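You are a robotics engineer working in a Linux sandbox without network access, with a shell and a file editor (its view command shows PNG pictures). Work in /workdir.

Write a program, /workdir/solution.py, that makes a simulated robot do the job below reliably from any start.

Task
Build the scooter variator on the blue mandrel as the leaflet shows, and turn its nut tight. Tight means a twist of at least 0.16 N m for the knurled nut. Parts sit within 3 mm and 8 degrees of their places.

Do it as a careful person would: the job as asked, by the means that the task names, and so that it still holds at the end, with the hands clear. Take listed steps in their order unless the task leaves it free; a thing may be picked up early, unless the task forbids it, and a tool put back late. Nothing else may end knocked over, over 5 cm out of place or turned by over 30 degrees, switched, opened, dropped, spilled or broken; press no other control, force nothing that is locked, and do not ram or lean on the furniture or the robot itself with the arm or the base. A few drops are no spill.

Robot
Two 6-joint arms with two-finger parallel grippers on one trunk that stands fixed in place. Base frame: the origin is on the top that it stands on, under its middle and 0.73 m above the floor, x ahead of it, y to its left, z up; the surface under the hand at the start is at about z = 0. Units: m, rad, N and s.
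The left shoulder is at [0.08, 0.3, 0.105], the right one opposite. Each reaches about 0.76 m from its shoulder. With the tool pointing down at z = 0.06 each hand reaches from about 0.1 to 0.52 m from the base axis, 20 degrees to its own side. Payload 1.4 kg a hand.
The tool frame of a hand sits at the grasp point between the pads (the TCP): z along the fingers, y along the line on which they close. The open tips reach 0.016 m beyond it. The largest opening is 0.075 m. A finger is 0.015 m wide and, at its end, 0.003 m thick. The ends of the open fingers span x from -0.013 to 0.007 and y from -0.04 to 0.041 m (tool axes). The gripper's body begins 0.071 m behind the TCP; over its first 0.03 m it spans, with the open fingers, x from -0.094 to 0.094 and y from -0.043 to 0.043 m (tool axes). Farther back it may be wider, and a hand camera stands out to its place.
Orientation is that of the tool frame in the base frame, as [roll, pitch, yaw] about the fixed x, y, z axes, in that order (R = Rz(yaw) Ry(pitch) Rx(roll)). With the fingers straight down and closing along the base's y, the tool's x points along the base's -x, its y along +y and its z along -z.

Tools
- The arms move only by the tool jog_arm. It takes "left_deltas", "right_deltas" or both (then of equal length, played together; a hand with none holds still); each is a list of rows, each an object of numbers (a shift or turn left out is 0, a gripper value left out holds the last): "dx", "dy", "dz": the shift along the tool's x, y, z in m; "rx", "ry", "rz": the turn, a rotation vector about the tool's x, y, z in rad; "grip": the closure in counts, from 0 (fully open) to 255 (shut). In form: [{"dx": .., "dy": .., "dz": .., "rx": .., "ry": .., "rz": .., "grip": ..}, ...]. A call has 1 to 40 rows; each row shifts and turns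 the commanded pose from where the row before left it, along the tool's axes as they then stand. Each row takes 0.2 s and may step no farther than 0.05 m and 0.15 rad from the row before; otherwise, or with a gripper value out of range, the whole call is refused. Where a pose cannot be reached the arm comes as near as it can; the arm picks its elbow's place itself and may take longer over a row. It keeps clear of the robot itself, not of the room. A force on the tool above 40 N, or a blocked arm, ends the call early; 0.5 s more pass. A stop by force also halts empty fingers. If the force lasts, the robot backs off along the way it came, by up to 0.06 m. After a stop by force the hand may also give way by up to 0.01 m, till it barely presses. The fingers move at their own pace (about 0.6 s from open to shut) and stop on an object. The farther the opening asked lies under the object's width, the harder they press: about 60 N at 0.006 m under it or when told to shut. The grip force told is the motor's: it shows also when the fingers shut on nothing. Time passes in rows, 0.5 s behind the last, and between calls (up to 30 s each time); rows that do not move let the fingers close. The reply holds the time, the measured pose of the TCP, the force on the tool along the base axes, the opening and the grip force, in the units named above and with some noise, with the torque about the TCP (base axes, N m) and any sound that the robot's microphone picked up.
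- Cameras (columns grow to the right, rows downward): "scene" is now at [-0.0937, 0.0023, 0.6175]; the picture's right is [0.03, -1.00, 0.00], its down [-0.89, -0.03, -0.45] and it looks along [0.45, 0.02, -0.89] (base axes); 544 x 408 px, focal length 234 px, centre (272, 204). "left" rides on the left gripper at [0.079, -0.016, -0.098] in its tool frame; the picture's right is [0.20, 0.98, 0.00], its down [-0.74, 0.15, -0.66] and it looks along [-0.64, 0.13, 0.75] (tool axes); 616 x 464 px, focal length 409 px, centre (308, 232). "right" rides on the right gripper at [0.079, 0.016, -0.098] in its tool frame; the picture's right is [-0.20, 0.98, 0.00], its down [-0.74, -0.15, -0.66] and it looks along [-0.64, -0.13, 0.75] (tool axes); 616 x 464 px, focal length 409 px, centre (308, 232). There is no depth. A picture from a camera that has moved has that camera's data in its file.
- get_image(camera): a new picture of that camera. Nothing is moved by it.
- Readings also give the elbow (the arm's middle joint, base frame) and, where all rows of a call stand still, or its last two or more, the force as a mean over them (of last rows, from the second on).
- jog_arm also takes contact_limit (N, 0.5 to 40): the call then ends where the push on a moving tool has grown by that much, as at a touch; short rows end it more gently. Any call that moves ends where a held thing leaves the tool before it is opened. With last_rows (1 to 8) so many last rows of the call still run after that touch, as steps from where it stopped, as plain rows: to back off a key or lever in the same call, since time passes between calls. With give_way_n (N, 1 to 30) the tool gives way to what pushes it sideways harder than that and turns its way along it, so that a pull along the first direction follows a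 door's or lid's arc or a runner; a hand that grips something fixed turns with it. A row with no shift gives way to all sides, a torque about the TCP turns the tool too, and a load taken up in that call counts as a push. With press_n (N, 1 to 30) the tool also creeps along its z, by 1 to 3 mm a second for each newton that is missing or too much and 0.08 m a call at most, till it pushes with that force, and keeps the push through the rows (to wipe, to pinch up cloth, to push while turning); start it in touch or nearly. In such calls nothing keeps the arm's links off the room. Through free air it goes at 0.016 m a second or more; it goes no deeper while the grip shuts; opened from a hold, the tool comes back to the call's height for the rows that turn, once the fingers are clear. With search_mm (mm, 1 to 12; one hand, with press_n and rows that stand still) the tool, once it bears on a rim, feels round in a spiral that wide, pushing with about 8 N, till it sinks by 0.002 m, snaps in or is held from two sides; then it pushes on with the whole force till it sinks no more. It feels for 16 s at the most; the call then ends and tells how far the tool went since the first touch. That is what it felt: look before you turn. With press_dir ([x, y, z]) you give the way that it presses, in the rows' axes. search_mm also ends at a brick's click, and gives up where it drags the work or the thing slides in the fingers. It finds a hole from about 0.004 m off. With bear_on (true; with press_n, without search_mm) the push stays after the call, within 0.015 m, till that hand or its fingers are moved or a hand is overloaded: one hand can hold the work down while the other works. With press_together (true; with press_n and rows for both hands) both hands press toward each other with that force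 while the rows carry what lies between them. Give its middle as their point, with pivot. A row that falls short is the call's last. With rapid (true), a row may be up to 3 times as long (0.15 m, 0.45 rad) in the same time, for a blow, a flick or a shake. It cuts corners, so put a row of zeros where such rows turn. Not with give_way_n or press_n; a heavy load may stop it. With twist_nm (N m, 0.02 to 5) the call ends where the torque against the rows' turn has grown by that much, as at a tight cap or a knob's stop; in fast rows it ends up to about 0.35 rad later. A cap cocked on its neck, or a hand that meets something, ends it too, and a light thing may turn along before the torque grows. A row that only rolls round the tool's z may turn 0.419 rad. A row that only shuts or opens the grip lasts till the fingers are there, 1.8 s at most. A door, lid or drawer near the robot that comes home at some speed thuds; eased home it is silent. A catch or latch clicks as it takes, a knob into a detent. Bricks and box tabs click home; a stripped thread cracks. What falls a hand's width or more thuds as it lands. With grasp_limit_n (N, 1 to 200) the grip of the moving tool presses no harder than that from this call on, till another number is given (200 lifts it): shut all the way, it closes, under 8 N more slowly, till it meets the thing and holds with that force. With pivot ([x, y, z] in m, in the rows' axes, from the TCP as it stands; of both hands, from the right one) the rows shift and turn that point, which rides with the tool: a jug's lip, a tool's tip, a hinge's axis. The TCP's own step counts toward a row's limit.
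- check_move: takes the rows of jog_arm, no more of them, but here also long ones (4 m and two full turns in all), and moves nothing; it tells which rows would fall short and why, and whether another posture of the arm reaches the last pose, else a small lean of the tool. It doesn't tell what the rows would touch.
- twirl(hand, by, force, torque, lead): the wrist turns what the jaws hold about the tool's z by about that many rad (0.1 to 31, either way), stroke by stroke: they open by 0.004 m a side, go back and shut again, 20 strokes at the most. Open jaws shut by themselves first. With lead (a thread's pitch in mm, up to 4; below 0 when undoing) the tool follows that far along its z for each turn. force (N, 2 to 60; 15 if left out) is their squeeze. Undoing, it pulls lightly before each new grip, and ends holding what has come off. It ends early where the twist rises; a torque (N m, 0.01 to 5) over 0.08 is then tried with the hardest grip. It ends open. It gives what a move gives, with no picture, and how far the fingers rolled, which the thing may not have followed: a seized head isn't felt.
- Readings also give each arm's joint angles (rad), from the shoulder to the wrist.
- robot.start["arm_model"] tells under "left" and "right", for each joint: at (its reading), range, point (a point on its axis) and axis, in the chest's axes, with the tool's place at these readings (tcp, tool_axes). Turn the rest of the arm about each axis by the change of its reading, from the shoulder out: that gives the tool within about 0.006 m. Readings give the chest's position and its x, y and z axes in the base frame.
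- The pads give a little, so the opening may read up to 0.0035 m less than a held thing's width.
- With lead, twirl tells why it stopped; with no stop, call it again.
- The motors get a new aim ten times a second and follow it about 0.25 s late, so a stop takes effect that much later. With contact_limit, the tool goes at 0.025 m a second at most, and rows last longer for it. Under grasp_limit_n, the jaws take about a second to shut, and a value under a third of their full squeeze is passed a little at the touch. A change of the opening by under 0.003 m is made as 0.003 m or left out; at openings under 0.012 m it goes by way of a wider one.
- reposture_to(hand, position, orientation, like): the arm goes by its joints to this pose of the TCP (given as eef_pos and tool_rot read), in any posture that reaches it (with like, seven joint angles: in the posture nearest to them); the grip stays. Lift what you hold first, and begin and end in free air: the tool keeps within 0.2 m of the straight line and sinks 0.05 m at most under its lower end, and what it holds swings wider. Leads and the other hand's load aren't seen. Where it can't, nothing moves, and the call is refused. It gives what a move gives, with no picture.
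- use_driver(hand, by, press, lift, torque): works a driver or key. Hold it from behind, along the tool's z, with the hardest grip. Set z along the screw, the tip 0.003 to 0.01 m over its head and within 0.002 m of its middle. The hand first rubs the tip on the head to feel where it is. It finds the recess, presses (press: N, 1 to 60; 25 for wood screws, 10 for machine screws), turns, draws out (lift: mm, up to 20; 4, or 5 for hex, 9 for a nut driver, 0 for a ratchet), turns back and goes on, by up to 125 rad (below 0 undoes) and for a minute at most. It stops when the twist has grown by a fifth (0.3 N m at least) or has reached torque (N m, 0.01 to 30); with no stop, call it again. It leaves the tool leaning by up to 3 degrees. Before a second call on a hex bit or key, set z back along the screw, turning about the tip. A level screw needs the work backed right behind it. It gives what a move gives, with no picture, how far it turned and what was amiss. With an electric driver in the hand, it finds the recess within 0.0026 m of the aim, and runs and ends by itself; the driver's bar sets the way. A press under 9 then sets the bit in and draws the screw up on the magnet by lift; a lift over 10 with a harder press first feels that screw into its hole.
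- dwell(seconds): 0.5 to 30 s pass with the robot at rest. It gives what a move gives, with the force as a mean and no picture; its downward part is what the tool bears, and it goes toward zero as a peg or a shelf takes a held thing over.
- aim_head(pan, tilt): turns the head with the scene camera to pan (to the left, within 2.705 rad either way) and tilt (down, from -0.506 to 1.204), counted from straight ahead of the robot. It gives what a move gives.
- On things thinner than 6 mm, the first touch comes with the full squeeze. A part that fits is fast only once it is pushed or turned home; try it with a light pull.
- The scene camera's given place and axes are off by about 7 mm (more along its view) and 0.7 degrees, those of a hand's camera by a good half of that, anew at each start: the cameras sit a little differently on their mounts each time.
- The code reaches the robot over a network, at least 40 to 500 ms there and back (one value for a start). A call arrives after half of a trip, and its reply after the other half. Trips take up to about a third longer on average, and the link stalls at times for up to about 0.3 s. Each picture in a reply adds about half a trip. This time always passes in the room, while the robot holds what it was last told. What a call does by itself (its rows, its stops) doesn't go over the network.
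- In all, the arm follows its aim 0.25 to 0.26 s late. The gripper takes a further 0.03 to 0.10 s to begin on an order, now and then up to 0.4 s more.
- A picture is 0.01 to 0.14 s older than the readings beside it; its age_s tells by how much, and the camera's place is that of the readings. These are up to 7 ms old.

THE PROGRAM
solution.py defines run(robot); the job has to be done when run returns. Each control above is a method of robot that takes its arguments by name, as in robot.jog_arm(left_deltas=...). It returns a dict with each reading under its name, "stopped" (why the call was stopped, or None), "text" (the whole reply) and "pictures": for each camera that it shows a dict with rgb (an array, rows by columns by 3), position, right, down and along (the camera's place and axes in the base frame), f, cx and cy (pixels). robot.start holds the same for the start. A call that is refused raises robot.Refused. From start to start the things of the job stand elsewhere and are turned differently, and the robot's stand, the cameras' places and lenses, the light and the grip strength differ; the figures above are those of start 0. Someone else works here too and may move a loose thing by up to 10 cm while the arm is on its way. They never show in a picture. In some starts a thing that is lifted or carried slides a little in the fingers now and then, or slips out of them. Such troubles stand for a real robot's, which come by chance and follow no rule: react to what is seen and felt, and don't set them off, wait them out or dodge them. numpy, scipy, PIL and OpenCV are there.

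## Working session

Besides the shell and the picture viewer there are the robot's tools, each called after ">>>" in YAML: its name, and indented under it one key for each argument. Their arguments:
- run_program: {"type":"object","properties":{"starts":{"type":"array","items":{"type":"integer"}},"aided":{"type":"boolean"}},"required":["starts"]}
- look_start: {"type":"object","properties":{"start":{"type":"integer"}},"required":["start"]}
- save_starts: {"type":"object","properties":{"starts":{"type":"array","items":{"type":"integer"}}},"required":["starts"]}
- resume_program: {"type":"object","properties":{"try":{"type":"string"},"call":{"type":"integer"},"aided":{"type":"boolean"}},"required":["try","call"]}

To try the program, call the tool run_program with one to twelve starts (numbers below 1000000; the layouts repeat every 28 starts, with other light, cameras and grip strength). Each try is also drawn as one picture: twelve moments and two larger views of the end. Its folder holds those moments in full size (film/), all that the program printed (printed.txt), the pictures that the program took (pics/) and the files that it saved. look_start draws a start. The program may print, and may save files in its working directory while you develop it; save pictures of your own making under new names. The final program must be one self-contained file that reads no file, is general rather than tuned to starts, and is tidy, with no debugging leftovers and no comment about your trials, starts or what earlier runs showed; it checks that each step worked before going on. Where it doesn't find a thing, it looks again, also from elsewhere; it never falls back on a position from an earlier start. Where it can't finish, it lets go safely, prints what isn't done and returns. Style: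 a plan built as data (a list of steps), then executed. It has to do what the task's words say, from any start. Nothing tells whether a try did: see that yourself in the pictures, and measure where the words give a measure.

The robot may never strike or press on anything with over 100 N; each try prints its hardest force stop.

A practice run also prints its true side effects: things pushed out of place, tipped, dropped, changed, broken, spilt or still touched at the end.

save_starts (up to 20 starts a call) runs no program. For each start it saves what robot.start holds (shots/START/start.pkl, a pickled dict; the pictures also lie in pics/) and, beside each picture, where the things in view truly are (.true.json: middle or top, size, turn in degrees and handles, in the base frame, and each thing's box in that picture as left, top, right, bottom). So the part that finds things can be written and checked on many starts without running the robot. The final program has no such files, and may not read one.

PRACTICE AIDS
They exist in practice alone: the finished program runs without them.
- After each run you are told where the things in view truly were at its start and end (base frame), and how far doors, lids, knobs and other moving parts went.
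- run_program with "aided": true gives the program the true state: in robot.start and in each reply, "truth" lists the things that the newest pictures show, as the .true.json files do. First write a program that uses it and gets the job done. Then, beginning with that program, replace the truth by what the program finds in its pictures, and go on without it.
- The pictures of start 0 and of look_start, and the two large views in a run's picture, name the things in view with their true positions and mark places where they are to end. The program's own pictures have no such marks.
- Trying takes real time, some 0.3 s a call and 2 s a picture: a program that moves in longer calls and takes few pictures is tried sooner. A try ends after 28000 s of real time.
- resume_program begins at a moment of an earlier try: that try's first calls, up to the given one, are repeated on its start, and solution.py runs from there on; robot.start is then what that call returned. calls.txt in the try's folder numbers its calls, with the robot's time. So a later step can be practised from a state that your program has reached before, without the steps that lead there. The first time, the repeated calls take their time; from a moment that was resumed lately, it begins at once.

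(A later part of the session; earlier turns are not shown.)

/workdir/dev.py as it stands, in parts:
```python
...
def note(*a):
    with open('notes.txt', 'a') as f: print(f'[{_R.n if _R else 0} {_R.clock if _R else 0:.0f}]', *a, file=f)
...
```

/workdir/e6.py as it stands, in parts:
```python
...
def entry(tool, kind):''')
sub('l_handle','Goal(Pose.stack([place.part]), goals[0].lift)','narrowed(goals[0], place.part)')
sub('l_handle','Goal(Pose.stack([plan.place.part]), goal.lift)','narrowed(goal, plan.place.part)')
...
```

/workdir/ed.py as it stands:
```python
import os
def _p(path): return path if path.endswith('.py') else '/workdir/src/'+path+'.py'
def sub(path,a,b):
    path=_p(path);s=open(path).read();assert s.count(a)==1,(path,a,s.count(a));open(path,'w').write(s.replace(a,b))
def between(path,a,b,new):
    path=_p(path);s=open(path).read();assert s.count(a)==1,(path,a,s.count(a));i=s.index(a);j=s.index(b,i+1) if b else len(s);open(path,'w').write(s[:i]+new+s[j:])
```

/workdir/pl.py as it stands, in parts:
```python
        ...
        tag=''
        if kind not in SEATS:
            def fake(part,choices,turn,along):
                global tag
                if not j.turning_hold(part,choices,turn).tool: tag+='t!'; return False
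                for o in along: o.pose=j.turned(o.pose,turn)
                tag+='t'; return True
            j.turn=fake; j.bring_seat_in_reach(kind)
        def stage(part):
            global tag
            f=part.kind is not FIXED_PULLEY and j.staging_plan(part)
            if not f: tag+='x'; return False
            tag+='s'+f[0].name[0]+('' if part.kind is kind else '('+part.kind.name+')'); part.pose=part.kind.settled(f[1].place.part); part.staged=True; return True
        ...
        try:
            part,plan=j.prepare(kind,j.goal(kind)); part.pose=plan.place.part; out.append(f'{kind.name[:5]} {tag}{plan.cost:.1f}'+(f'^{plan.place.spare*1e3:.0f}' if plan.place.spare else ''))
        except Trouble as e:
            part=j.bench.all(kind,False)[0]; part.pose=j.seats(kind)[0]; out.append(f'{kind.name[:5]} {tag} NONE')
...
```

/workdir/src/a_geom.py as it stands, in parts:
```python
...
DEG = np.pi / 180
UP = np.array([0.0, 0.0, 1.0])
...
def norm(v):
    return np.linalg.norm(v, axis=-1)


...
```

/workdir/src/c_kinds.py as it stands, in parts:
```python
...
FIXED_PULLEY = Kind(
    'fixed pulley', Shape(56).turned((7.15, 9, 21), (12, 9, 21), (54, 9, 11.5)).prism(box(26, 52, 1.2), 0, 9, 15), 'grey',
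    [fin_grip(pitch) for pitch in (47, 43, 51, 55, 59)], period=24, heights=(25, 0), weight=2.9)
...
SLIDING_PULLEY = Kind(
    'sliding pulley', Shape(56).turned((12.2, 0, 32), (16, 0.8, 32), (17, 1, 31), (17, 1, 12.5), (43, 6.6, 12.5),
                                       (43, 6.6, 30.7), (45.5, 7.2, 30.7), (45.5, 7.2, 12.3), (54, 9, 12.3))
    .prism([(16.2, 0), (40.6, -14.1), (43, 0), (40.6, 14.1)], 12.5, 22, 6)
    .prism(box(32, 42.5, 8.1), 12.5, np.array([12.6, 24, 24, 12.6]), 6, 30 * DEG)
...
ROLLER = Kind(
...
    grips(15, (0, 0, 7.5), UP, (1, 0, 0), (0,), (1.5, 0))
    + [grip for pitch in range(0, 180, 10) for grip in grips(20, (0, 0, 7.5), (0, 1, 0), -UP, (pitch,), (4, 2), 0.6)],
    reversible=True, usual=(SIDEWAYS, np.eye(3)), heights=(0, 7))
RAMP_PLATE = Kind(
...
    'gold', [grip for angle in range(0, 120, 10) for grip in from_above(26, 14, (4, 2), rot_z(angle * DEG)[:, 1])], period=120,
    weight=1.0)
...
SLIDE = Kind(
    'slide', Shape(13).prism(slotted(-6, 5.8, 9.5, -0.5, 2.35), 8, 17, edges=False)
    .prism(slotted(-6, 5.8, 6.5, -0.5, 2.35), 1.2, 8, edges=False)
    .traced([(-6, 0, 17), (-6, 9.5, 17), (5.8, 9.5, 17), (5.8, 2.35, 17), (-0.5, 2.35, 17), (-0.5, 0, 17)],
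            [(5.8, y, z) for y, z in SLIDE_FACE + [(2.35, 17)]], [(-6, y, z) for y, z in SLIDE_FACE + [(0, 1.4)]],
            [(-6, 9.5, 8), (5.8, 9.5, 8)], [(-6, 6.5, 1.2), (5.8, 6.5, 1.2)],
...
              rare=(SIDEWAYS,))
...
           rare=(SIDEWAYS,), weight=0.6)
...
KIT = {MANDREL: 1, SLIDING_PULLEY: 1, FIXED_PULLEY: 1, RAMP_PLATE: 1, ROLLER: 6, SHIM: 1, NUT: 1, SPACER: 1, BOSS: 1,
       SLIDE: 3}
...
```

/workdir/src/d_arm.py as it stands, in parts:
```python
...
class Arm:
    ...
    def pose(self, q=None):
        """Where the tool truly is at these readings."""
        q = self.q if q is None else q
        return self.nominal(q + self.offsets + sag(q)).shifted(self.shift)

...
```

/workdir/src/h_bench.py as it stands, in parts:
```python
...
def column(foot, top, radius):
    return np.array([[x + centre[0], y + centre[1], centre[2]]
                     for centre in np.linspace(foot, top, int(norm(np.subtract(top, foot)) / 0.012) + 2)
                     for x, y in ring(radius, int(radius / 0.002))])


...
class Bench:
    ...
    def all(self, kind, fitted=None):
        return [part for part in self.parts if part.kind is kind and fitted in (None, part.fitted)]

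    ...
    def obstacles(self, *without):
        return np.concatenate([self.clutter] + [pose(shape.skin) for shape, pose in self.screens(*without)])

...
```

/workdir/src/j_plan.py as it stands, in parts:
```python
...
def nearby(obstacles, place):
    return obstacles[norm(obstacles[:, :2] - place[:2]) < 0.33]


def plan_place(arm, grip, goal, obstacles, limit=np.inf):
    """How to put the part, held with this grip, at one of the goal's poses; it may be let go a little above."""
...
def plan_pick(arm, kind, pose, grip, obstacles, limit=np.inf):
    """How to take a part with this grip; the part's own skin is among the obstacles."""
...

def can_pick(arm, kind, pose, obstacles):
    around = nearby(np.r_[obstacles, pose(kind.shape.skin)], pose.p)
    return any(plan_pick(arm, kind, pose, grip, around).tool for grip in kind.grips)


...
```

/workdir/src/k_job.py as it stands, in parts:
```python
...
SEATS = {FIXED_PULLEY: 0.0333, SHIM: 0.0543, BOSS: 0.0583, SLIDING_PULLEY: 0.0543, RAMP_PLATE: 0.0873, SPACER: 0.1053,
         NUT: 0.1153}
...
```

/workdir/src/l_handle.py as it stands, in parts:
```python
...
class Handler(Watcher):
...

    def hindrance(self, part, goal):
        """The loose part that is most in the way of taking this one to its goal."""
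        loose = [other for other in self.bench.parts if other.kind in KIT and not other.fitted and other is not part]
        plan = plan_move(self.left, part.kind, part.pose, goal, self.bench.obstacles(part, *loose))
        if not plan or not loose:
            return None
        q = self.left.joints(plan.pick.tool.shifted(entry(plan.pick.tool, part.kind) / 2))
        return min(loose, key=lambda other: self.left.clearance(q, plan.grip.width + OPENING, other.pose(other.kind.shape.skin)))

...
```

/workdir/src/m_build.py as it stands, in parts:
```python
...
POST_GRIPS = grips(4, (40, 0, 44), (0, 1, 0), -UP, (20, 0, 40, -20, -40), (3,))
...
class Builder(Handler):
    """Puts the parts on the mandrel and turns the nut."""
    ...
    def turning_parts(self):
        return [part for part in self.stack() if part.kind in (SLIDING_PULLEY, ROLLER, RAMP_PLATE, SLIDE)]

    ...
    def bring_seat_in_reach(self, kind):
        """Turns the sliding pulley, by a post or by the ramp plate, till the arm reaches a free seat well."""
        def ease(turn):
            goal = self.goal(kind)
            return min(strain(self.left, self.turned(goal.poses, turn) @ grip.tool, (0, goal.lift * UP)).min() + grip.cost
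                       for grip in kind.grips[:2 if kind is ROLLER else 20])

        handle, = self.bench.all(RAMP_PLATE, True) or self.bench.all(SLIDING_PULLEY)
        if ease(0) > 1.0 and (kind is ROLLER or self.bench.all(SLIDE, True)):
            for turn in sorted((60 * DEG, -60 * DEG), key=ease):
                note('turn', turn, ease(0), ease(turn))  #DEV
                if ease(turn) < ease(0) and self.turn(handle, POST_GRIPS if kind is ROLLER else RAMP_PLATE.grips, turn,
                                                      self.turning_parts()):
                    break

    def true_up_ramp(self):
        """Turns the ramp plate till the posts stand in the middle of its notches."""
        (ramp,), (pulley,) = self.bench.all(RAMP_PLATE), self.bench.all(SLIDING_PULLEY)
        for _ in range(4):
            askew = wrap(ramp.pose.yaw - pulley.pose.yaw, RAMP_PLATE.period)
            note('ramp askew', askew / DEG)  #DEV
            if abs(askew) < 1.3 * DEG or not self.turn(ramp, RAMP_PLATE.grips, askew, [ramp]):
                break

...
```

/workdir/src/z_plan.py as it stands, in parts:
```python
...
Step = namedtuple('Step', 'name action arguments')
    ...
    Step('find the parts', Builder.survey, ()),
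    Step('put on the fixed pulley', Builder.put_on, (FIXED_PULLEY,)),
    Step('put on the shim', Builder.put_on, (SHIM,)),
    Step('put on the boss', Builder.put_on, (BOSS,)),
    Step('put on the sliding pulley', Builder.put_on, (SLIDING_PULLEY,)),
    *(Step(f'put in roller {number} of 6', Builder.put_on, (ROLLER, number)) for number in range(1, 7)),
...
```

View /workdir/v/m.png

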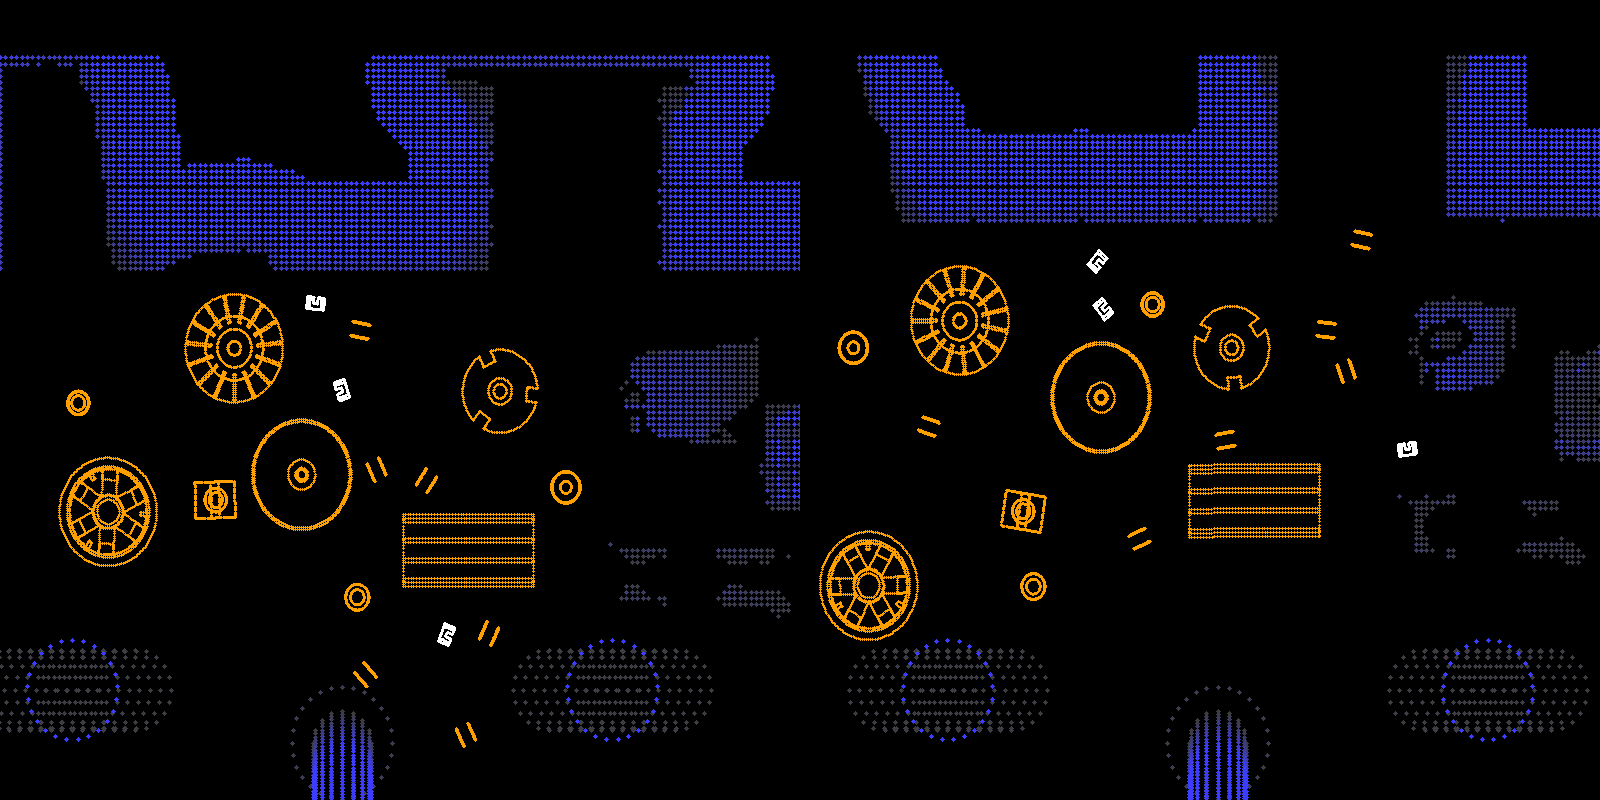

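```bash
cd /workdir; cat > e8.py <<'E'
from ed import *
sub('j_plan','''def can_pick(arm, kind, pose, obstacles):
    around = nearby(np.r_[obstacles, pose(kind.shape.skin)], pose.p)
    return any(plan_pick(arm, kind, pose, grip, around).tool for grip in kind.grips)
''','''def can_pick(arm, kind, pose, obstacles, limit=np.inf):
    around = nearby(np.r_[obstacles, pose(kind.shape.skin)], pose.p)
    return any(plan_pick(arm, kind, pose, grip, around, limit - grip.cost).tool for grip in kind.grips)
''')
sub('l_handle','''    def hindrance(self''','''    def make_room(self):
        """Moves away, while the stack is still low, the small parts that it would shut in later."""
        loose = [part for part in self.bench.parts if part.kind in KIT and not part.fitted]
        foot = self.surveyed.p
        later = np.r_[self.bench.obstacles(*loose), column(foot, foot + 0.07 * UP, 0.055), column(foot, foot + 0.105 * UP, 0.046)]
        for part in loose:
            if part.kind in (ROLLER, RAMP_PLATE, SLIDE, SPACER, NUT) and not part.staged and norm(part.middle - foot) < 0.22:
                if not any(can_pick(arm, part.kind, part.pose, later, 1.2) for arm in self.arms):
                    self.stage(part)

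    def hindrance(self''')
between('m_build','        def ease(turn):','                note(\'turn\'','''        def awkwardness(turn):
            turned = goal._replace(poses=self.turned(goal.poses, turn))
            around = np.concatenate([others] + [self.turned(part.pose, turn)(part.kind.shape.skin) for part in along])
            least = 3.0
            for grip in kind.grips:
                if grip.cost < 0.3:
                    least = grip.cost + plan_place(self.left, grip, turned, around, least - grip.cost).cost
            return least

        goal, along = self.goal(kind), self.turning_parts()
        others = nearby(self.bench.obstacles(*along), self.surveyed.p)
        handle, = self.bench.all(RAMP_PLATE, True) or self.bench.all(SLIDING_PULLEY)
        if (kind is ROLLER or self.bench.all(SLIDE, True)) and (now := awkwardness(0)) > (1.2 if kind is ROLLER else 0.9):
            for cost, turn in sorted((awkwardness(turn), turn) for turn in np.array([60, -60, 90, -90]) * DEG):
''')
between('m_build',"                note('turn'",'    def true_up_ramp','''                note('turn', turn, now, cost)  #DEV
                if cost < now - 0.2 and self.turn(handle, POST_GRIPS if kind is ROLLER else RAMP_PLATE.grips, turn, along):
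                    break

''')
sub('z_plan','''    Step('put on the fixed pulley',''','''    Step('make room round the mandrel', Builder.make_room, ()),
    Step('put on the fixed pulley',''')
sub('z_plan','''    Step('put on the sliding pulley',''','''    Step('make room round the stack', Builder.make_room, ()),
    Step('put on the sliding pulley',''')
sub('pl.py','''        if kind not in SEATS:
            def fake''','''        if 1:
            def fake''')
sub('pl.py','''j.turn=fake; j.bring_seat_in_reach(kind)''','''j.turn=fake
            if kind not in SEATS: j.bring_seat_in_reach(kind)''')
sub('pl.py','''        try:
            part,plan''','''        if kind in (FIXED_PULLEY,SLIDING_PULLEY): j.make_room()
        try:
            part,plan''')
E
python e8.py; (timeout 570 python pl.py 0 2 5 9 2>&1 | grep -v '^\[' > a.txt &) ; timeout 570 python pl.py 13 17 22 27 2>&1 > b.txt; sleep 8; cat a.txt b.txt
```

```text
0 28 fixed sl(slide)0.7 | shim 0.5 | boss 0.2 | slidi 0.3 | rolle 0.9^2 | rolle 0.8^3 | rolle 0.8^3 | rolle 0.8^3 | rolle 0.8^5 | rolle 0.8^5 | ramp  0.4 | slide 0.2 | slide 0.6 | slide 0.5 | space 0.3 | nut sr0.3
2 24 fixed 0.9 | shim 0.5 | boss 0.2 | slidi 0.2 | rolle 0.8^3 | rolle 0.7^3 | rolle 0.8^3 | rolle 0.8^3 | rolle 0.8^3 | rolle 1.1^2 | ramp  0.3 | slide 0.6 | slide 0.4 | slide sl0.8 | space 0.5 | nut 0.5
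5 31 fixed 0.7 | shim 0.5^3 | boss 0.2 | slidi 0.4 | rolle 0.8^5 | rolle 0.8^3 | rolle 0.8^3 | rolle 0.8^2 | rolle 1.0^2 | rolle sr1.0^3 | ramp  0.2 | slide 0.4 | slide sr0.7 | slide sr0.7^2 | space 1.2 | nut sl0.4
9 39 fixed 0.9 | shim 0.5^3 | boss 0.2 | slidi 0.3 | rolle 0.7^3 | rolle 0.7^3 | rolle 0.8^3 | rolle 0.8^3 | rolle sl0.8^3 | rolle sl0.9^3 | ramp  0.4 | slide 0.4 | slide 0.4 | slide sl1.7^2 | space 0.4 | nut sl0.4
13 28 fixed 0.8 | shim 0.5 | boss 0.2 | slidi 0.3 | rolle 0.7^3 | rolle 0.7^3 | rolle 0.8^3 | rolle 0.9^5 | rolle 1.0^3 | rolle sr0.8^3 | ramp  0.3 | slide 0.3 | slide 0.6^2 | slide sl0.6 | space 0.6 | nut 0.3
17 30 fixed sl(slide)0.9 | shim 0.5 | boss 0.2 | slidi 0.3 | rolle 0.7^3 | rolle 0.7^3 | rolle 0.8^3 | rolle 0.9^3 | rolle sr0.8^3 | rolle sr0.8^3 | ramp  0.2 | slide 0.2 | slide 1.2^2 | slide sr0.5 | space 0.4 | nut 0.5
22 28 fixed x1.4 | shim 0.5^3 | boss 0.2 | slidi 0.3 | rolle 0.8^3 | rolle 0.8^5 | rolle 1.0^8 | rolle 1.0^3 | rolle 1.1^3 | rolle sr1.1^3 | ramp  0.4 | slide 0.5^2 | slide sl1.8^3 | slide sr0.6^2 | space sr0.7 | nut 0.4
27 47 fixed 1.0 | shim 0.5^3 | boss 0.2 | slidi 0.5 | rolle 0.8^3 | rolle 0.8^5 | rolle sr0.9^8 | rolle sr1.0^8 | rolle t!t1.3^3 | rolle srslslslsl NONE | ramp  0.6 | slide 0.5 | slide 1.2 | slide tsrslslslsl NONE | space 0.6 | nut sr0.5
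```

```bash
cd /workdir && ls && wc -l src/* && cat src/head.py src/a_geom.py src/b_shape.py src/c_kinds.py
```

```text
a.txt
b.txt
ba.py
back0.npy
back13.npy
bak
base0.py
base1.py
build.py
cache
cache_old
cal0.py
calib_dev.py
cfg.json
chk.py
col.py
dev.py
e1.py
e2.py
e3.py
e4.py
e5.py
e6.py
e7.py
e8.py
ed.py
explore6.py
fingers.pkl
fit1.py
g1.py
g2.py
g3.py
g4.py
g5.py
g6.py
geo.py
jl.py
k_job_old.py
kin.py
mk.py
mont.py
notes.txt
off.py
pics
pics.py
pl.py
prof.py
runs
s1.py
s2.py
s3.py
s4.py
s5.py
shots
solution.py
src
start0
t1.py
t10.py
t11.py
t12.py
t13.py
t14.py
t15.py
t16.py
t17.py
t18.py
t19.py
t2.py
t20.py
t21.py
t22.py
t23.py
t24.py
t25.py
t26.py
t3.py
t30.py
t31.py
t4.py
t5.py
t6.py
t7.py
t8.py
t9.py
u1.py
u10.py
u11.py
u12.py
u13.py
u2.py
u3.py
u4.py
u5.py
u6.py
u7.py
u8.py
u9.py
v
x0.pkl
x1.py
x2.py
x3.py
z_survey.py
   140 src/a_geom.py
   151 src/b_shape.py
   149 src/c_kinds.py
   330 src/d_arm.py
   136 src/e_view.py
   112 src/f_calib.py
   102 src/g_fit.py
   190 src/h_bench.py
    19 src/head.py
    73 src/i_survey.py
   112 src/j_plan.py
   260 src/k_job.py
   220 src/l_handle.py
   257 src/m_build.py
    48 src/z_plan.py
  2299 total
"""Builds the scooter variator on its mandrel and turns the nut tight.

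The hand cameras first survey the bench; their pictures calibrate the arms, map the obstacles and show the parts.
The steps of PLAN then follow one another. Each is steered and checked by fitting the parts' edges to new pictures.
The left arm builds; the right arm fetches what the left one cannot take.
"""
import itertools
import os  #DEV
os.environ["OPENBLAS_NUM_THREADS"] = "1"  #DEV
from collections import namedtuple

import cv2
import numpy as np
from scipy import ndimage
from scipy.sparse import coo_matrix
from scipy.spatial import ConvexHull, cKDTree
from scipy.spatial.transform import Rotation

cv2.setNumThreads(1)
MM = 1e-3
DEG = np.pi / 180
UP = np.array([0.0, 0.0, 1.0])
DOWN = np.diag([-1.0, 1.0, -1.0])


class Trouble(Exception):
    """Something did not go as planned; the step may be tried again."""


# ---------------------------------------------------------------- geometry

def rot_x(a):
    c, s = np.cos(a), np.sin(a)
    return np.array([[1, 0, 0], [0, c, -s], [0, s, c]])


def rot_y(a):
    c, s = np.cos(a), np.sin(a)
    return np.array([[c, 0, s], [0, 1, 0], [-s, 0, c]])


def rot_z(a):
    c, s = np.cos(a), np.sin(a)
    return np.array([[c, -s, 0], [s, c, 0], [0, 0, 1]])


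def exp(vector):
    return cv2.Rodrigues(np.array(vector, float))[0]


def log(matrix):
    return Rotation.from_matrix(matrix).as_rotvec()


def norm(v):
    return np.linalg.norm(v, axis=-1)


def unit(v):
    return v / (norm(v)[..., None] + 1e-12)


def wrap(angle, period=2 * np.pi):
    return (angle + period / 2) % period - period / 2


def angle_between(a, b):
    return np.arccos(np.clip(unit(a) @ unit(b), -1, 1))


def bearing(v):
    return np.arctan2(v[..., 1], v[..., 0])


def distance_to_line(points, a, b):
    """How near the points come to the line from a to b."""
    share = np.clip((points - a) @ (b - a) / norm(b - a) ** 2, 0, 1)
    return norm(points - a - share[:, None] * (b - a)).min(initial=1.0)


def ring(radius, count, first=0.0):
    a = first + np.arange(count) * 2 * np.pi / count
    return radius * np.c_[np.cos(a), np.sin(a)]


class Pose:
    """A rigid transform, or an array of them: place p and axes R (as columns)."""

    def __init__(self, p=(0, 0, 0), R=np.eye(3)):
        self.p, self.R = np.array(p, float), np.array(R, float)

    @staticmethod
    def stack(poses):
        return Pose([pose.p for pose in poses], [pose.R for pose in poses])

    def __getitem__(self, index):
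        return Pose(self.p[index], self.R[index])

    def __matmul__(self, other):
        return Pose(self.p + (self.R @ other.p[..., None])[..., 0], self.R @ other.R)

    def __call__(self, points):
        return np.asarray(points) @ self.R.T + self.p

    def __sub__(self, other):
        return np.r_[self.p - other.p, log(self.R @ other.R.T)]

    def inv(self):
        R = np.linalg.inv(self.R)
        return Pose(-R @ self.p, R)

    def shifted(self, shift):
        return Pose(self.p + shift, self.R)

    def raised(self, height):
        return self.shifted(height * UP)

    def nudged(self, twist):
        return Pose(self.p + twist[:3], exp(twist[3:]) @ self.R)

    def turned(self, angle, about):
        return Pose(about + rot_z(angle) @ (self.p - about), rot_z(angle) @ self.R)

    @property
    def yaw(self):
        return bearing(self.R[..., 0])


def spin(angle):
    return Pose(R=rot_z(angle))


class Hull:
    """A convex solid round some corners, which are given in mm."""

    def __init__(self, *corners):
        self.corners = np.concatenate(corners) * MM
        self.planes = np.unique(ConvexHull(self.corners).equations.round(6), axis=0)

    def heights(self, points):
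        return points @ self.planes[:, :3].T + self.planes[:, 3]

    def distance(self, points):
        return self.heights(points).max(1).min(initial=1.0)

    def hides(self, points, eye, margin):
        at_eye, at_points = self.heights(eye) - margin, self.heights(points) - margin
        crossing = at_eye / (at_eye - at_points + 1e-12)
        enter = np.where(at_points < at_eye, crossing, 0).max(1)
        leave = np.where(at_points < at_eye, 1, np.minimum(crossing, 1)).min(1)
        return enter < leave


def block(x, y, z):
    return np.array(list(itertools.product(x, y, z)), float)


def drum(radius, z, x=0.0, sides=12):
    return np.array([(x + a, b, c) for a, b in ring(radius / np.cos(np.pi / sides), sides) for c in z])
class Shape:
    """A solid that lies between a lower and an upper height map, with its sharp edges.

    It is built from turned profiles and prisms that are given in mm; it works in m.
    """

    CELL = 0.25

    def __init__(self, reach):
        self.reach = reach
        self.grid = np.arange(-reach, reach + self.CELL, self.CELL, dtype=np.float32)
        self.low = np.full((len(self.grid),) * 2, 1e3, np.float32)
        self.high = -self.low
        self.points, self.tangents = np.zeros((0, 3)), np.zeros((0, 3))
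        self.flanks = []
        self.spacing = max(0.9, reach / 25)

    def _fill(self, inside, low, high):
        kernel = np.ones((3, 3))
        self.low = np.minimum(self.low, cv2.dilate(np.float32(np.where(inside, low, 1e3)), kernel))
        self.high = np.maximum(self.high, cv2.erode(np.float32(np.where(inside, high, -1e3)), kernel))

    def _edge(self, points, tangents):
        self.points = np.r_[self.points, points * MM]
        self.tangents = np.r_[self.tangents, unit(tangents) + 0 * points]

    def _line(self, a, b):
        a, b = np.array(a, float), np.array(b, float)
        count = max(1, round(norm(b - a) / self.spacing))
        self._edge(a + (b - a) * ((np.arange(count) + 0.5) / count)[:, None], b - a)

    def circle(self, radius, z):
        x, y = ring(radius, max(30, round(2 * np.pi * radius / self.spacing))).T
        self._edge(np.c_[x, y, z + 0 * x], np.c_[-y, x, 0 * x])
        return self

    def turned(self, *profile):
        """Adds a solid of revolution; the profile lists (radius, lower z, upper z) from the inside out."""
        radius, low, high = np.array(profile, float).T
        r = np.hypot(self.grid[:, None], self.grid)
        self._fill((r >= radius[0]) & (r <= radius[-1]), np.interp(r, radius, low), np.interp(r, radius, high))
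        for z, outward in ((low, -1), (high, 1)):
            steps = np.c_[np.diff(radius), np.diff(z)]
            slope = np.r_[outward * np.pi / 2, bearing(steps), -outward * np.pi / 2]
            moves = np.r_[True, norm(steps) > 0, True]
            for k in np.flatnonzero(moves[:-1]):
                following = slope[k + 1 + np.argmax(moves[k + 1:])]
                if radius[k] > 0 and abs(following - slope[k]) > 0.4:
                    self.circle(radius[k], z[k])
            self.flanks += [(radius[k], z[k], z[k + 1]) for k in range(len(steps))
                            if steps[k, 0] == 0 and outward * steps[k, 1] < 0]
        self.flanks.append((radius[-1], low[-1], high[-1]))
        return self

    def traced(self, *paths):
        """Adds edges along these paths and along their mirror images on the other side of the x axis."""
        for path, side in itertools.product(paths, (1, -1)):
            for a, b in zip(path, path[1:]):
                self._line(np.multiply(a, (1, side, 1)), np.multiply(b, (1, side, 1)))
        return self

    def prism(self, outline, low, high, turns=1, first=0.0, edges=True):
        """Adds copies round the z axis of an upright prism; its faces may slope (one height per corner)."""
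        outline = np.array(outline, float)
        low, high = low + 0 * outline[:, 0], high + 0 * outline[:, 0]
        for turn in range(turns):
            xy = outline @ rot_z(first + 2 * np.pi * turn / turns)[:2, :2].T
            inside = np.zeros(self.low.shape, np.uint8)
            cv2.fillPoly(inside, [np.round((xy[:, ::-1] + self.reach) / self.CELL * 16).astype(np.int32)], 1, shift=4)
            planes = np.linalg.lstsq(np.c_[xy, np.ones(len(xy))], np.c_[low, high], rcond=None)[0].T
            self._fill(inside, *(a * self.grid[:, None] + b * self.grid + c for a, b, c in planes))
            for k in range(len(xy) * edges):
                for z in (low, high):
                    self._line([*xy[k - 1], z[k - 1]], [*xy[k], z[k]])
                if angle_between(xy[k - 1] - xy[k - 2], xy[k] - xy[k - 1]) > 0.5:
                    self._line([*xy[k - 1], low[k - 1]], [*xy[k - 1], high[k - 1]])
        return self

    def done(self):
        """Derives the solid's size, its middle, a hull round it and points all over its skin."""
        self.radius, self.height = norm(self.points[:, :2]).max(), self.points[:, 2].max()
        self.middle = self.height / 2 * UP
        self.hull = Hull(drum(self.radius / MM, (0, self.height / MM)))
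        every = max(6, self.reach // 4)
        z = np.arange(0.5, self.height / MM, every * self.CELL)
        solid = (self.low[::every, ::every, None] < z) & (z < self.high[::every, ::every, None])
        i, j, k = np.nonzero(solid & ~ndimage.binary_erosion(solid))
        self.skin = np.r_[self.points, np.c_[self.grid[i * every], self.grid[j * every], z[k]] * MM]
        return self

    def contains(self, points):
        mm = points / MM
        cell = np.clip(((mm[..., :2] + self.reach) / self.CELL + 0.5).astype(int), 0, len(self.grid) - 1)
        i, j = cell[..., 0], cell[..., 1]
        return (mm[..., 2] > self.low[i, j] + 0.3) & (mm[..., 2] < self.high[i, j] - 0.3)

    def hides(self, points, eye):
        """Tells which points this solid hides from the eye; all in its own frame."""
        hidden = self.hull.hides(points, eye, 0.0)
        points = points[hidden]
        rays = unit(eye - points)
        size = np.hypot(self.radius, self.height / 2)
        nearest = ((self.middle - points) * rays).sum(1)
        begin = np.maximum(nearest - size, 0.8 * MM)
        along = begin[:, None] + (nearest + size - begin)[:, None] * np.linspace(0, 1, 64) ** 1.5
        hidden[hidden] = self.contains(points[:, None] + along[..., None] * rays[:, None]).any(1)
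        return hidden

    def outline(self, eye):
        """The edge points and tangents that are seen from the eye, with the silhouettes of round flanks."""
        points, tangents = [self.points], [self.tangents]
        for radius, a, b in self.flanks:
            if norm(eye[:2]) > 1.3 * radius * MM and abs(b - a) > 2:
                z = np.arange(min(a, b) + 0.7, max(a, b) - 0.3, self.spacing)
                for side in (-1, 1):
                    at = bearing(eye) + side * np.arccos(radius * MM / norm(eye[:2]))
                    points.append(np.c_[radius * np.cos(at) + 0 * z, radius * np.sin(at) + 0 * z, z] * MM)
                    tangents.append(np.tile(UP, (len(z), 1)))
        points, tangents = np.concatenate(points), np.concatenate(tangents)
        seen = ~self.hides(points, eye)
        return points[seen], tangents[seen]


class Barrel(Shape):
    """A convex solid that is known by its silhouette, and by the rings on an end that faces the eye."""

    def outline(self, eye):
        points, tangents = super().outline(eye)
        across = unit(np.cross(tangents, eye - points))
        sides = self.points @ across.T - (points * across).sum(1)
        telling = np.minimum(sides.max(0), -sides.min(0)) < 0.08 * MM
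        telling |= (norm(points[:, :2]) < 0.8 * self.radius) & (abs(unit(eye - self.middle)[2]) > 0.45)
        return points[telling], tangents[telling]


def box(x0, x1, half_width):
    return [(x0, -half_width), (x1, -half_width), (x1, half_width), (x0, half_width)]


def slotted(x0, x1, half_width, slot_from, half_slot):
    return [(x0, -half_width), (x1, -half_width), (x1, -half_slot), (slot_from, -half_slot),
            (slot_from, half_slot), (x1, half_slot), (x1, half_width), (x0, half_width)]


def notched_disc(radius, notch_from, half_notch):
    outline = []
    for k in range(3):
        arc = np.linspace(np.arcsin(half_notch / radius), 2 * np.pi / 3 - np.arcsin(half_notch / radius), 20)
        corners = [(notch_from, -half_notch), (notch_from, half_notch), *(radius * np.c_[np.cos(arc), np.sin(arc)])]
        outline += list(np.array(corners) @ rot_z(2 * np.pi * k / 3)[:2, :2].T)
    return outline
# ---------------------------------------------------------------- the parts

SHAFT_TOP = 0.13
SIDEWAYS, OVERTURNED = rot_x(90 * DEG), rot_x(180 * DEG)
Grip = namedtuple('Grip', 'tool width cost')


def grips(width, centre, closing, approach, pitches, depths, cost=0.0):
    """Grips across a width (mm) at a centre. They pitch about the closing line; the tips reach a depth past the centre."""
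    axes = np.c_[np.cross(closing, approach), closing, approach]
    return [Grip(Pose(np.multiply(centre, MM), axes @ rot_y(-pitch * DEG)) @ Pose([0, 0, (depth - 15.5) * MM]),
                 width * MM, cost + 0.004 * abs(pitch - pitches[0]) + 0.06 * abs(depth - depths[0]))
            for pitch in pitches for depth in depths]


def from_above(width, height, depths, closing=(0, 1, 0), cost=0.0):
    return grips(width, (0, 0, height), closing, -UP, (20, 10, 0, 30, 40, 50, -10, -20, -30, -40), depths, cost)


def when_lying(width, height):
    """Slanted grips by which a ring that lies on its side can be set upright."""
    return [grip for side in (1, -1)
            for grip in grips(width, (0, 0, height), (0, 1, 0), -UP, side * np.array([55, 65, 75]), (3,), 0.5)]


def all_round(width, centre, closing, depths, cost):
    """Grips from every side that is square to the closing line."""
    return [grip for pitch in range(0, 360, 15)
            for grip in grips(width, centre, closing, np.roll(closing, 1), (pitch,), depths, cost)]


def fin_grip(pitch):
    """A grip across three fins of the fixed pulley; the fingers' straight edges slant in under its rim."""
    axes = rot_y(-(90 + pitch) * DEG)
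    return Grip(Pose([0.0492, 0, 0.009], axes) @ Pose([-0.008, 0, -0.0045]), 0.0445, 0.04 * abs(pitch - 47))


class Kind:
    """A sort of part.

    It looks the same when it is turned by its period about z, and also overturned if it is reversible.
    It is mostly found in one of its usual attitudes, but may fall into a rare one.
    It lies at one of its heights (mm), and weighs about so many newtons.
    """

    def __init__(self, name, shape, colour, grips=(), period=0, reversible=False, usual=(np.eye(3),), rare=(),
                 heights=(0,), weight=0.2):
        self.name, self.shape, self.colour, self.grips, self.period = name, shape.done(), colour, grips, period * DEG
        self.usual, self.rare, self.heights, self.weight = usual, rare, np.multiply(heights, MM), weight
        self.large = shape.radius > 30 * MM
        self.likenesses = Pose.stack([self.centred(rot_z(angle * DEG) @ flip).shifted(shape.middle)
                                      for angle in np.arange(0, 360, period or 10)
                                      for flip in (np.eye(3), OVERTURNED)[:1 + reversible]])

    def centred(self, R):
        return Pose(-R @ self.shape.middle, R)

    def resting(self, R, xy=(0, 0), height=0.0):
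        """The pose in which it lies with these axes on a level support."""
        pose = self.centred(R)
        return pose.shifted([*xy, height - pose(self.shape.points)[:, 2].min()])

    def settled(self, pose):
        """The pose into which it tips on the bench when it is let go."""
        ups = [R[2] @ like for R in self.usual + self.rare for like in self.likenesses.R]
        up = pose.R @ max(ups, key=lambda up: pose.R[2] @ up)
        return self.resting(exp(unit(np.cross(up, UP)) * angle_between(up, UP)) @ pose.R, pose(self.shape.middle)[:2])

    def stances(self, attitudes, xy, heights):
        step = min(15 * DEG, 3 * MM / self.shape.radius)
        return [self.resting(rot_z(yaw) @ R, xy, height) for R in attitudes for height in heights for yaw in
                np.arange(0, self.period + 1e-6 if abs(R[2, 2]) > 0.5 else 2 * np.pi if self.period else np.pi, step)]


def tube(bore, radius, height, chamfer, sort=Shape):
    return sort(int(radius) + 2).turned((bore, 0, height), (radius - chamfer, 0, height),
                                        (radius, chamfer, height - chamfer))


MANDREL = Kind('mandrel', Shape(57).turned(
    (0, 0, 130), (5.05, 0, 130), (5.05, 0, 127.2), (5.9, 0, 127.2), (5.9, 0, 110), (6.95, 0, 108.3), (6.95, 0, 42.4),
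    (15, 0, 42.4), (15, 0, 25), (53, 0, 25), (55, 0, 23)), 'blue')
FIXED_PULLEY = Kind(
    'fixed pulley', Shape(56).turned((7.15, 9, 21), (12, 9, 21), (54, 9, 11.5)).prism(box(26, 52, 1.2), 0, 9, 15), 'grey',
    [fin_grip(pitch) for pitch in (47, 43, 51, 55, 59)], period=24, heights=(25, 0), weight=2.9)
SHIM = Kind('shim', tube(7.4, 12, 4, 0.1), 'gold', from_above(24, 2, (4, 2.5, 1)), reversible=True, heights=(15, 0))
BOSS = Kind('boss', tube(7.2, 12, 34, 0.8), 'grey', from_above(24, 23, (8,)) + when_lying(24, 21), reversible=True,
            rare=(SIDEWAYS,), weight=0.7)
SLIDING_PULLEY = Kind(
    'sliding pulley', Shape(56).turned((12.2, 0, 32), (16, 0.8, 32), (17, 1, 31), (17, 1, 12.5), (43, 6.6, 12.5),
                                       (43, 6.6, 30.7), (45.5, 7.2, 30.7), (45.5, 7.2, 12.3), (54, 9, 12.3))
    .prism([(16.2, 0), (40.6, -14.1), (43, 0), (40.6, 14.1)], 12.5, 22, 6)
    .prism(box(32, 42.5, 8.1), 12.5, np.array([12.6, 24, 24, 12.6]), 6, 30 * DEG)
    .prism(box(36, 44, 1.9), 12.5, 46.5, 3), 'grey',
    [grip for angle in range(0, 120, 10) for grip in from_above(34, 28, (3,), rot_z(angle * DEG)[:, 1])], period=120,
    weight=2.8)
ROLLER = Kind(
    'roller', tube(2.3, 10, 15, 0.8, Barrel).circle(7, 0).circle(7, 15), 'orange',
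    grips(15, (0, 0, 7.5), UP, (1, 0, 0), (0,), (1.5, 0))
    + [grip for pitch in range(0, 180, 10) for grip in grips(20, (0, 0, 7.5), (0, 1, 0), -UP, (pitch,), (4, 2), 0.6)],
    reversible=True, usual=(SIDEWAYS, np.eye(3)), heights=(0, 7))
RAMP_PLATE = Kind(
    'ramp plate', Shape(43).turned((7.1, 0, 18), (13, 0, 18)).prism(notched_disc(41.6, 29.6, 7.05), 5, 7.5).circle(13, 7.5),
    'gold', [grip for angle in range(0, 120, 10) for grip in from_above(26, 14, (4, 2), rot_z(angle * DEG)[:, 1])], period=120,
    weight=1.0)
SLIDE_FACE = [(9.5, 17), (9.5, 8), (6.5, 8), (6.5, 1.2), (5.3, 0), (3.55, 0), (2.35, 1.2)]
SLIDE = Kind(
    'slide', Shape(13).prism(slotted(-6, 5.8, 9.5, -0.5, 2.35), 8, 17, edges=False)
    .prism(slotted(-6, 5.8, 6.5, -0.5, 2.35), 1.2, 8, edges=False)
    .traced([(-6, 0, 17), (-6, 9.5, 17), (5.8, 9.5, 17), (5.8, 2.35, 17), (-0.5, 2.35, 17), (-0.5, 0, 17)],
            [(5.8, y, z) for y, z in SLIDE_FACE + [(2.35, 17)]], [(-6, y, z) for y, z in SLIDE_FACE + [(0, 1.4)]],
            [(-6, 9.5, 8), (5.8, 9.5, 8)], [(-6, 6.5, 1.2), (5.8, 6.5, 1.2)],
            [(-0.5, 2.35, 17), (-0.5, 2.35, 1.4), (-0.5, 0, 1.4)]), 'white',
    [grip for side in (1, -1) for grip in from_above(19, 12.5, (2.5, 1), (0, side, 0))
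     + all_round(19, (0, 0, 12), (0, side, 0), (0,), 0.5) + all_round(12, (0, 0, 10), (side, 0, 0), (2, 0), 1.0)],
    period=360, rare=(OVERTURNED, rot_y(90 * DEG), rot_y(-90 * DEG), SIDEWAYS, SIDEWAYS.T))
SPACER = Kind('spacer', tube(7.5, 13, 10, 0.3), 'grey', from_above(26, 5.5, (4, 2)) + when_lying(26, 7), reversible=True,
              rare=(SIDEWAYS,))
NUT = Kind('nut', tube(6, 16, 14, 0.8), 'grey', from_above(32, 8, (5, 3)) + when_lying(32, 9), reversible=True,
           rare=(SIDEWAYS,), weight=0.6)

PULLEY_REST = Kind('pulley rest', Shape(33).turned((0, 0, 44), (7, 0, 44), (7, 0, 25), (19, 0, 25), (19, 0, 8), (32, 0, 8)),
                   'wood')
SHIM_REST = Kind('shim rest', Shape(30).prism(box(-22, 22, 18), 0, 3).prism(box(-4.5, 4.5, 18), 3, 15), 'wood', period=180)
RACK = Kind('rack', Shape(82).prism(box(-72, 72, 36), 0, 8).prism(np.add(box(-72, 72, 2), (0, 10)), 8, 10, 2)
            .prism(np.add(box(-72, 72, 2), (0, 30)), 8, 10, 2), 'wood', period=180)

KIT = {MANDREL: 1, SLIDING_PULLEY: 1, FIXED_PULLEY: 1, RAMP_PLATE: 1, ROLLER: 6, SHIM: 1, NUT: 1, SPACER: 1, BOSS: 1,
       SLIDE: 3}


class Part:
    """A thing on the bench. It may be fitted to the stack, staged for the left arm, caught aloft on the stack, or lost."""

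    def __init__(self, kind, pose):
        self.kind, self.pose, self.score = kind, pose, 0.0
        self.fitted = self.staged = self.aloft = self.lost = False

    @property
    def middle(self):
        return self.pose(self.kind.shape.middle)

    def support(self):
        """The height of the usual support that it lies on."""
        lowest = self.pose(self.kind.shape.points)[:, 2].min()
        return self.kind.heights[abs(self.kind.heights - lowest).argmin()]

    def is_usual(self):
        return any(self.pose.R[2] @ (R[2] @ like) > 0.9 for R in self.kind.usual for like in self.kind.likenesses.R)
```

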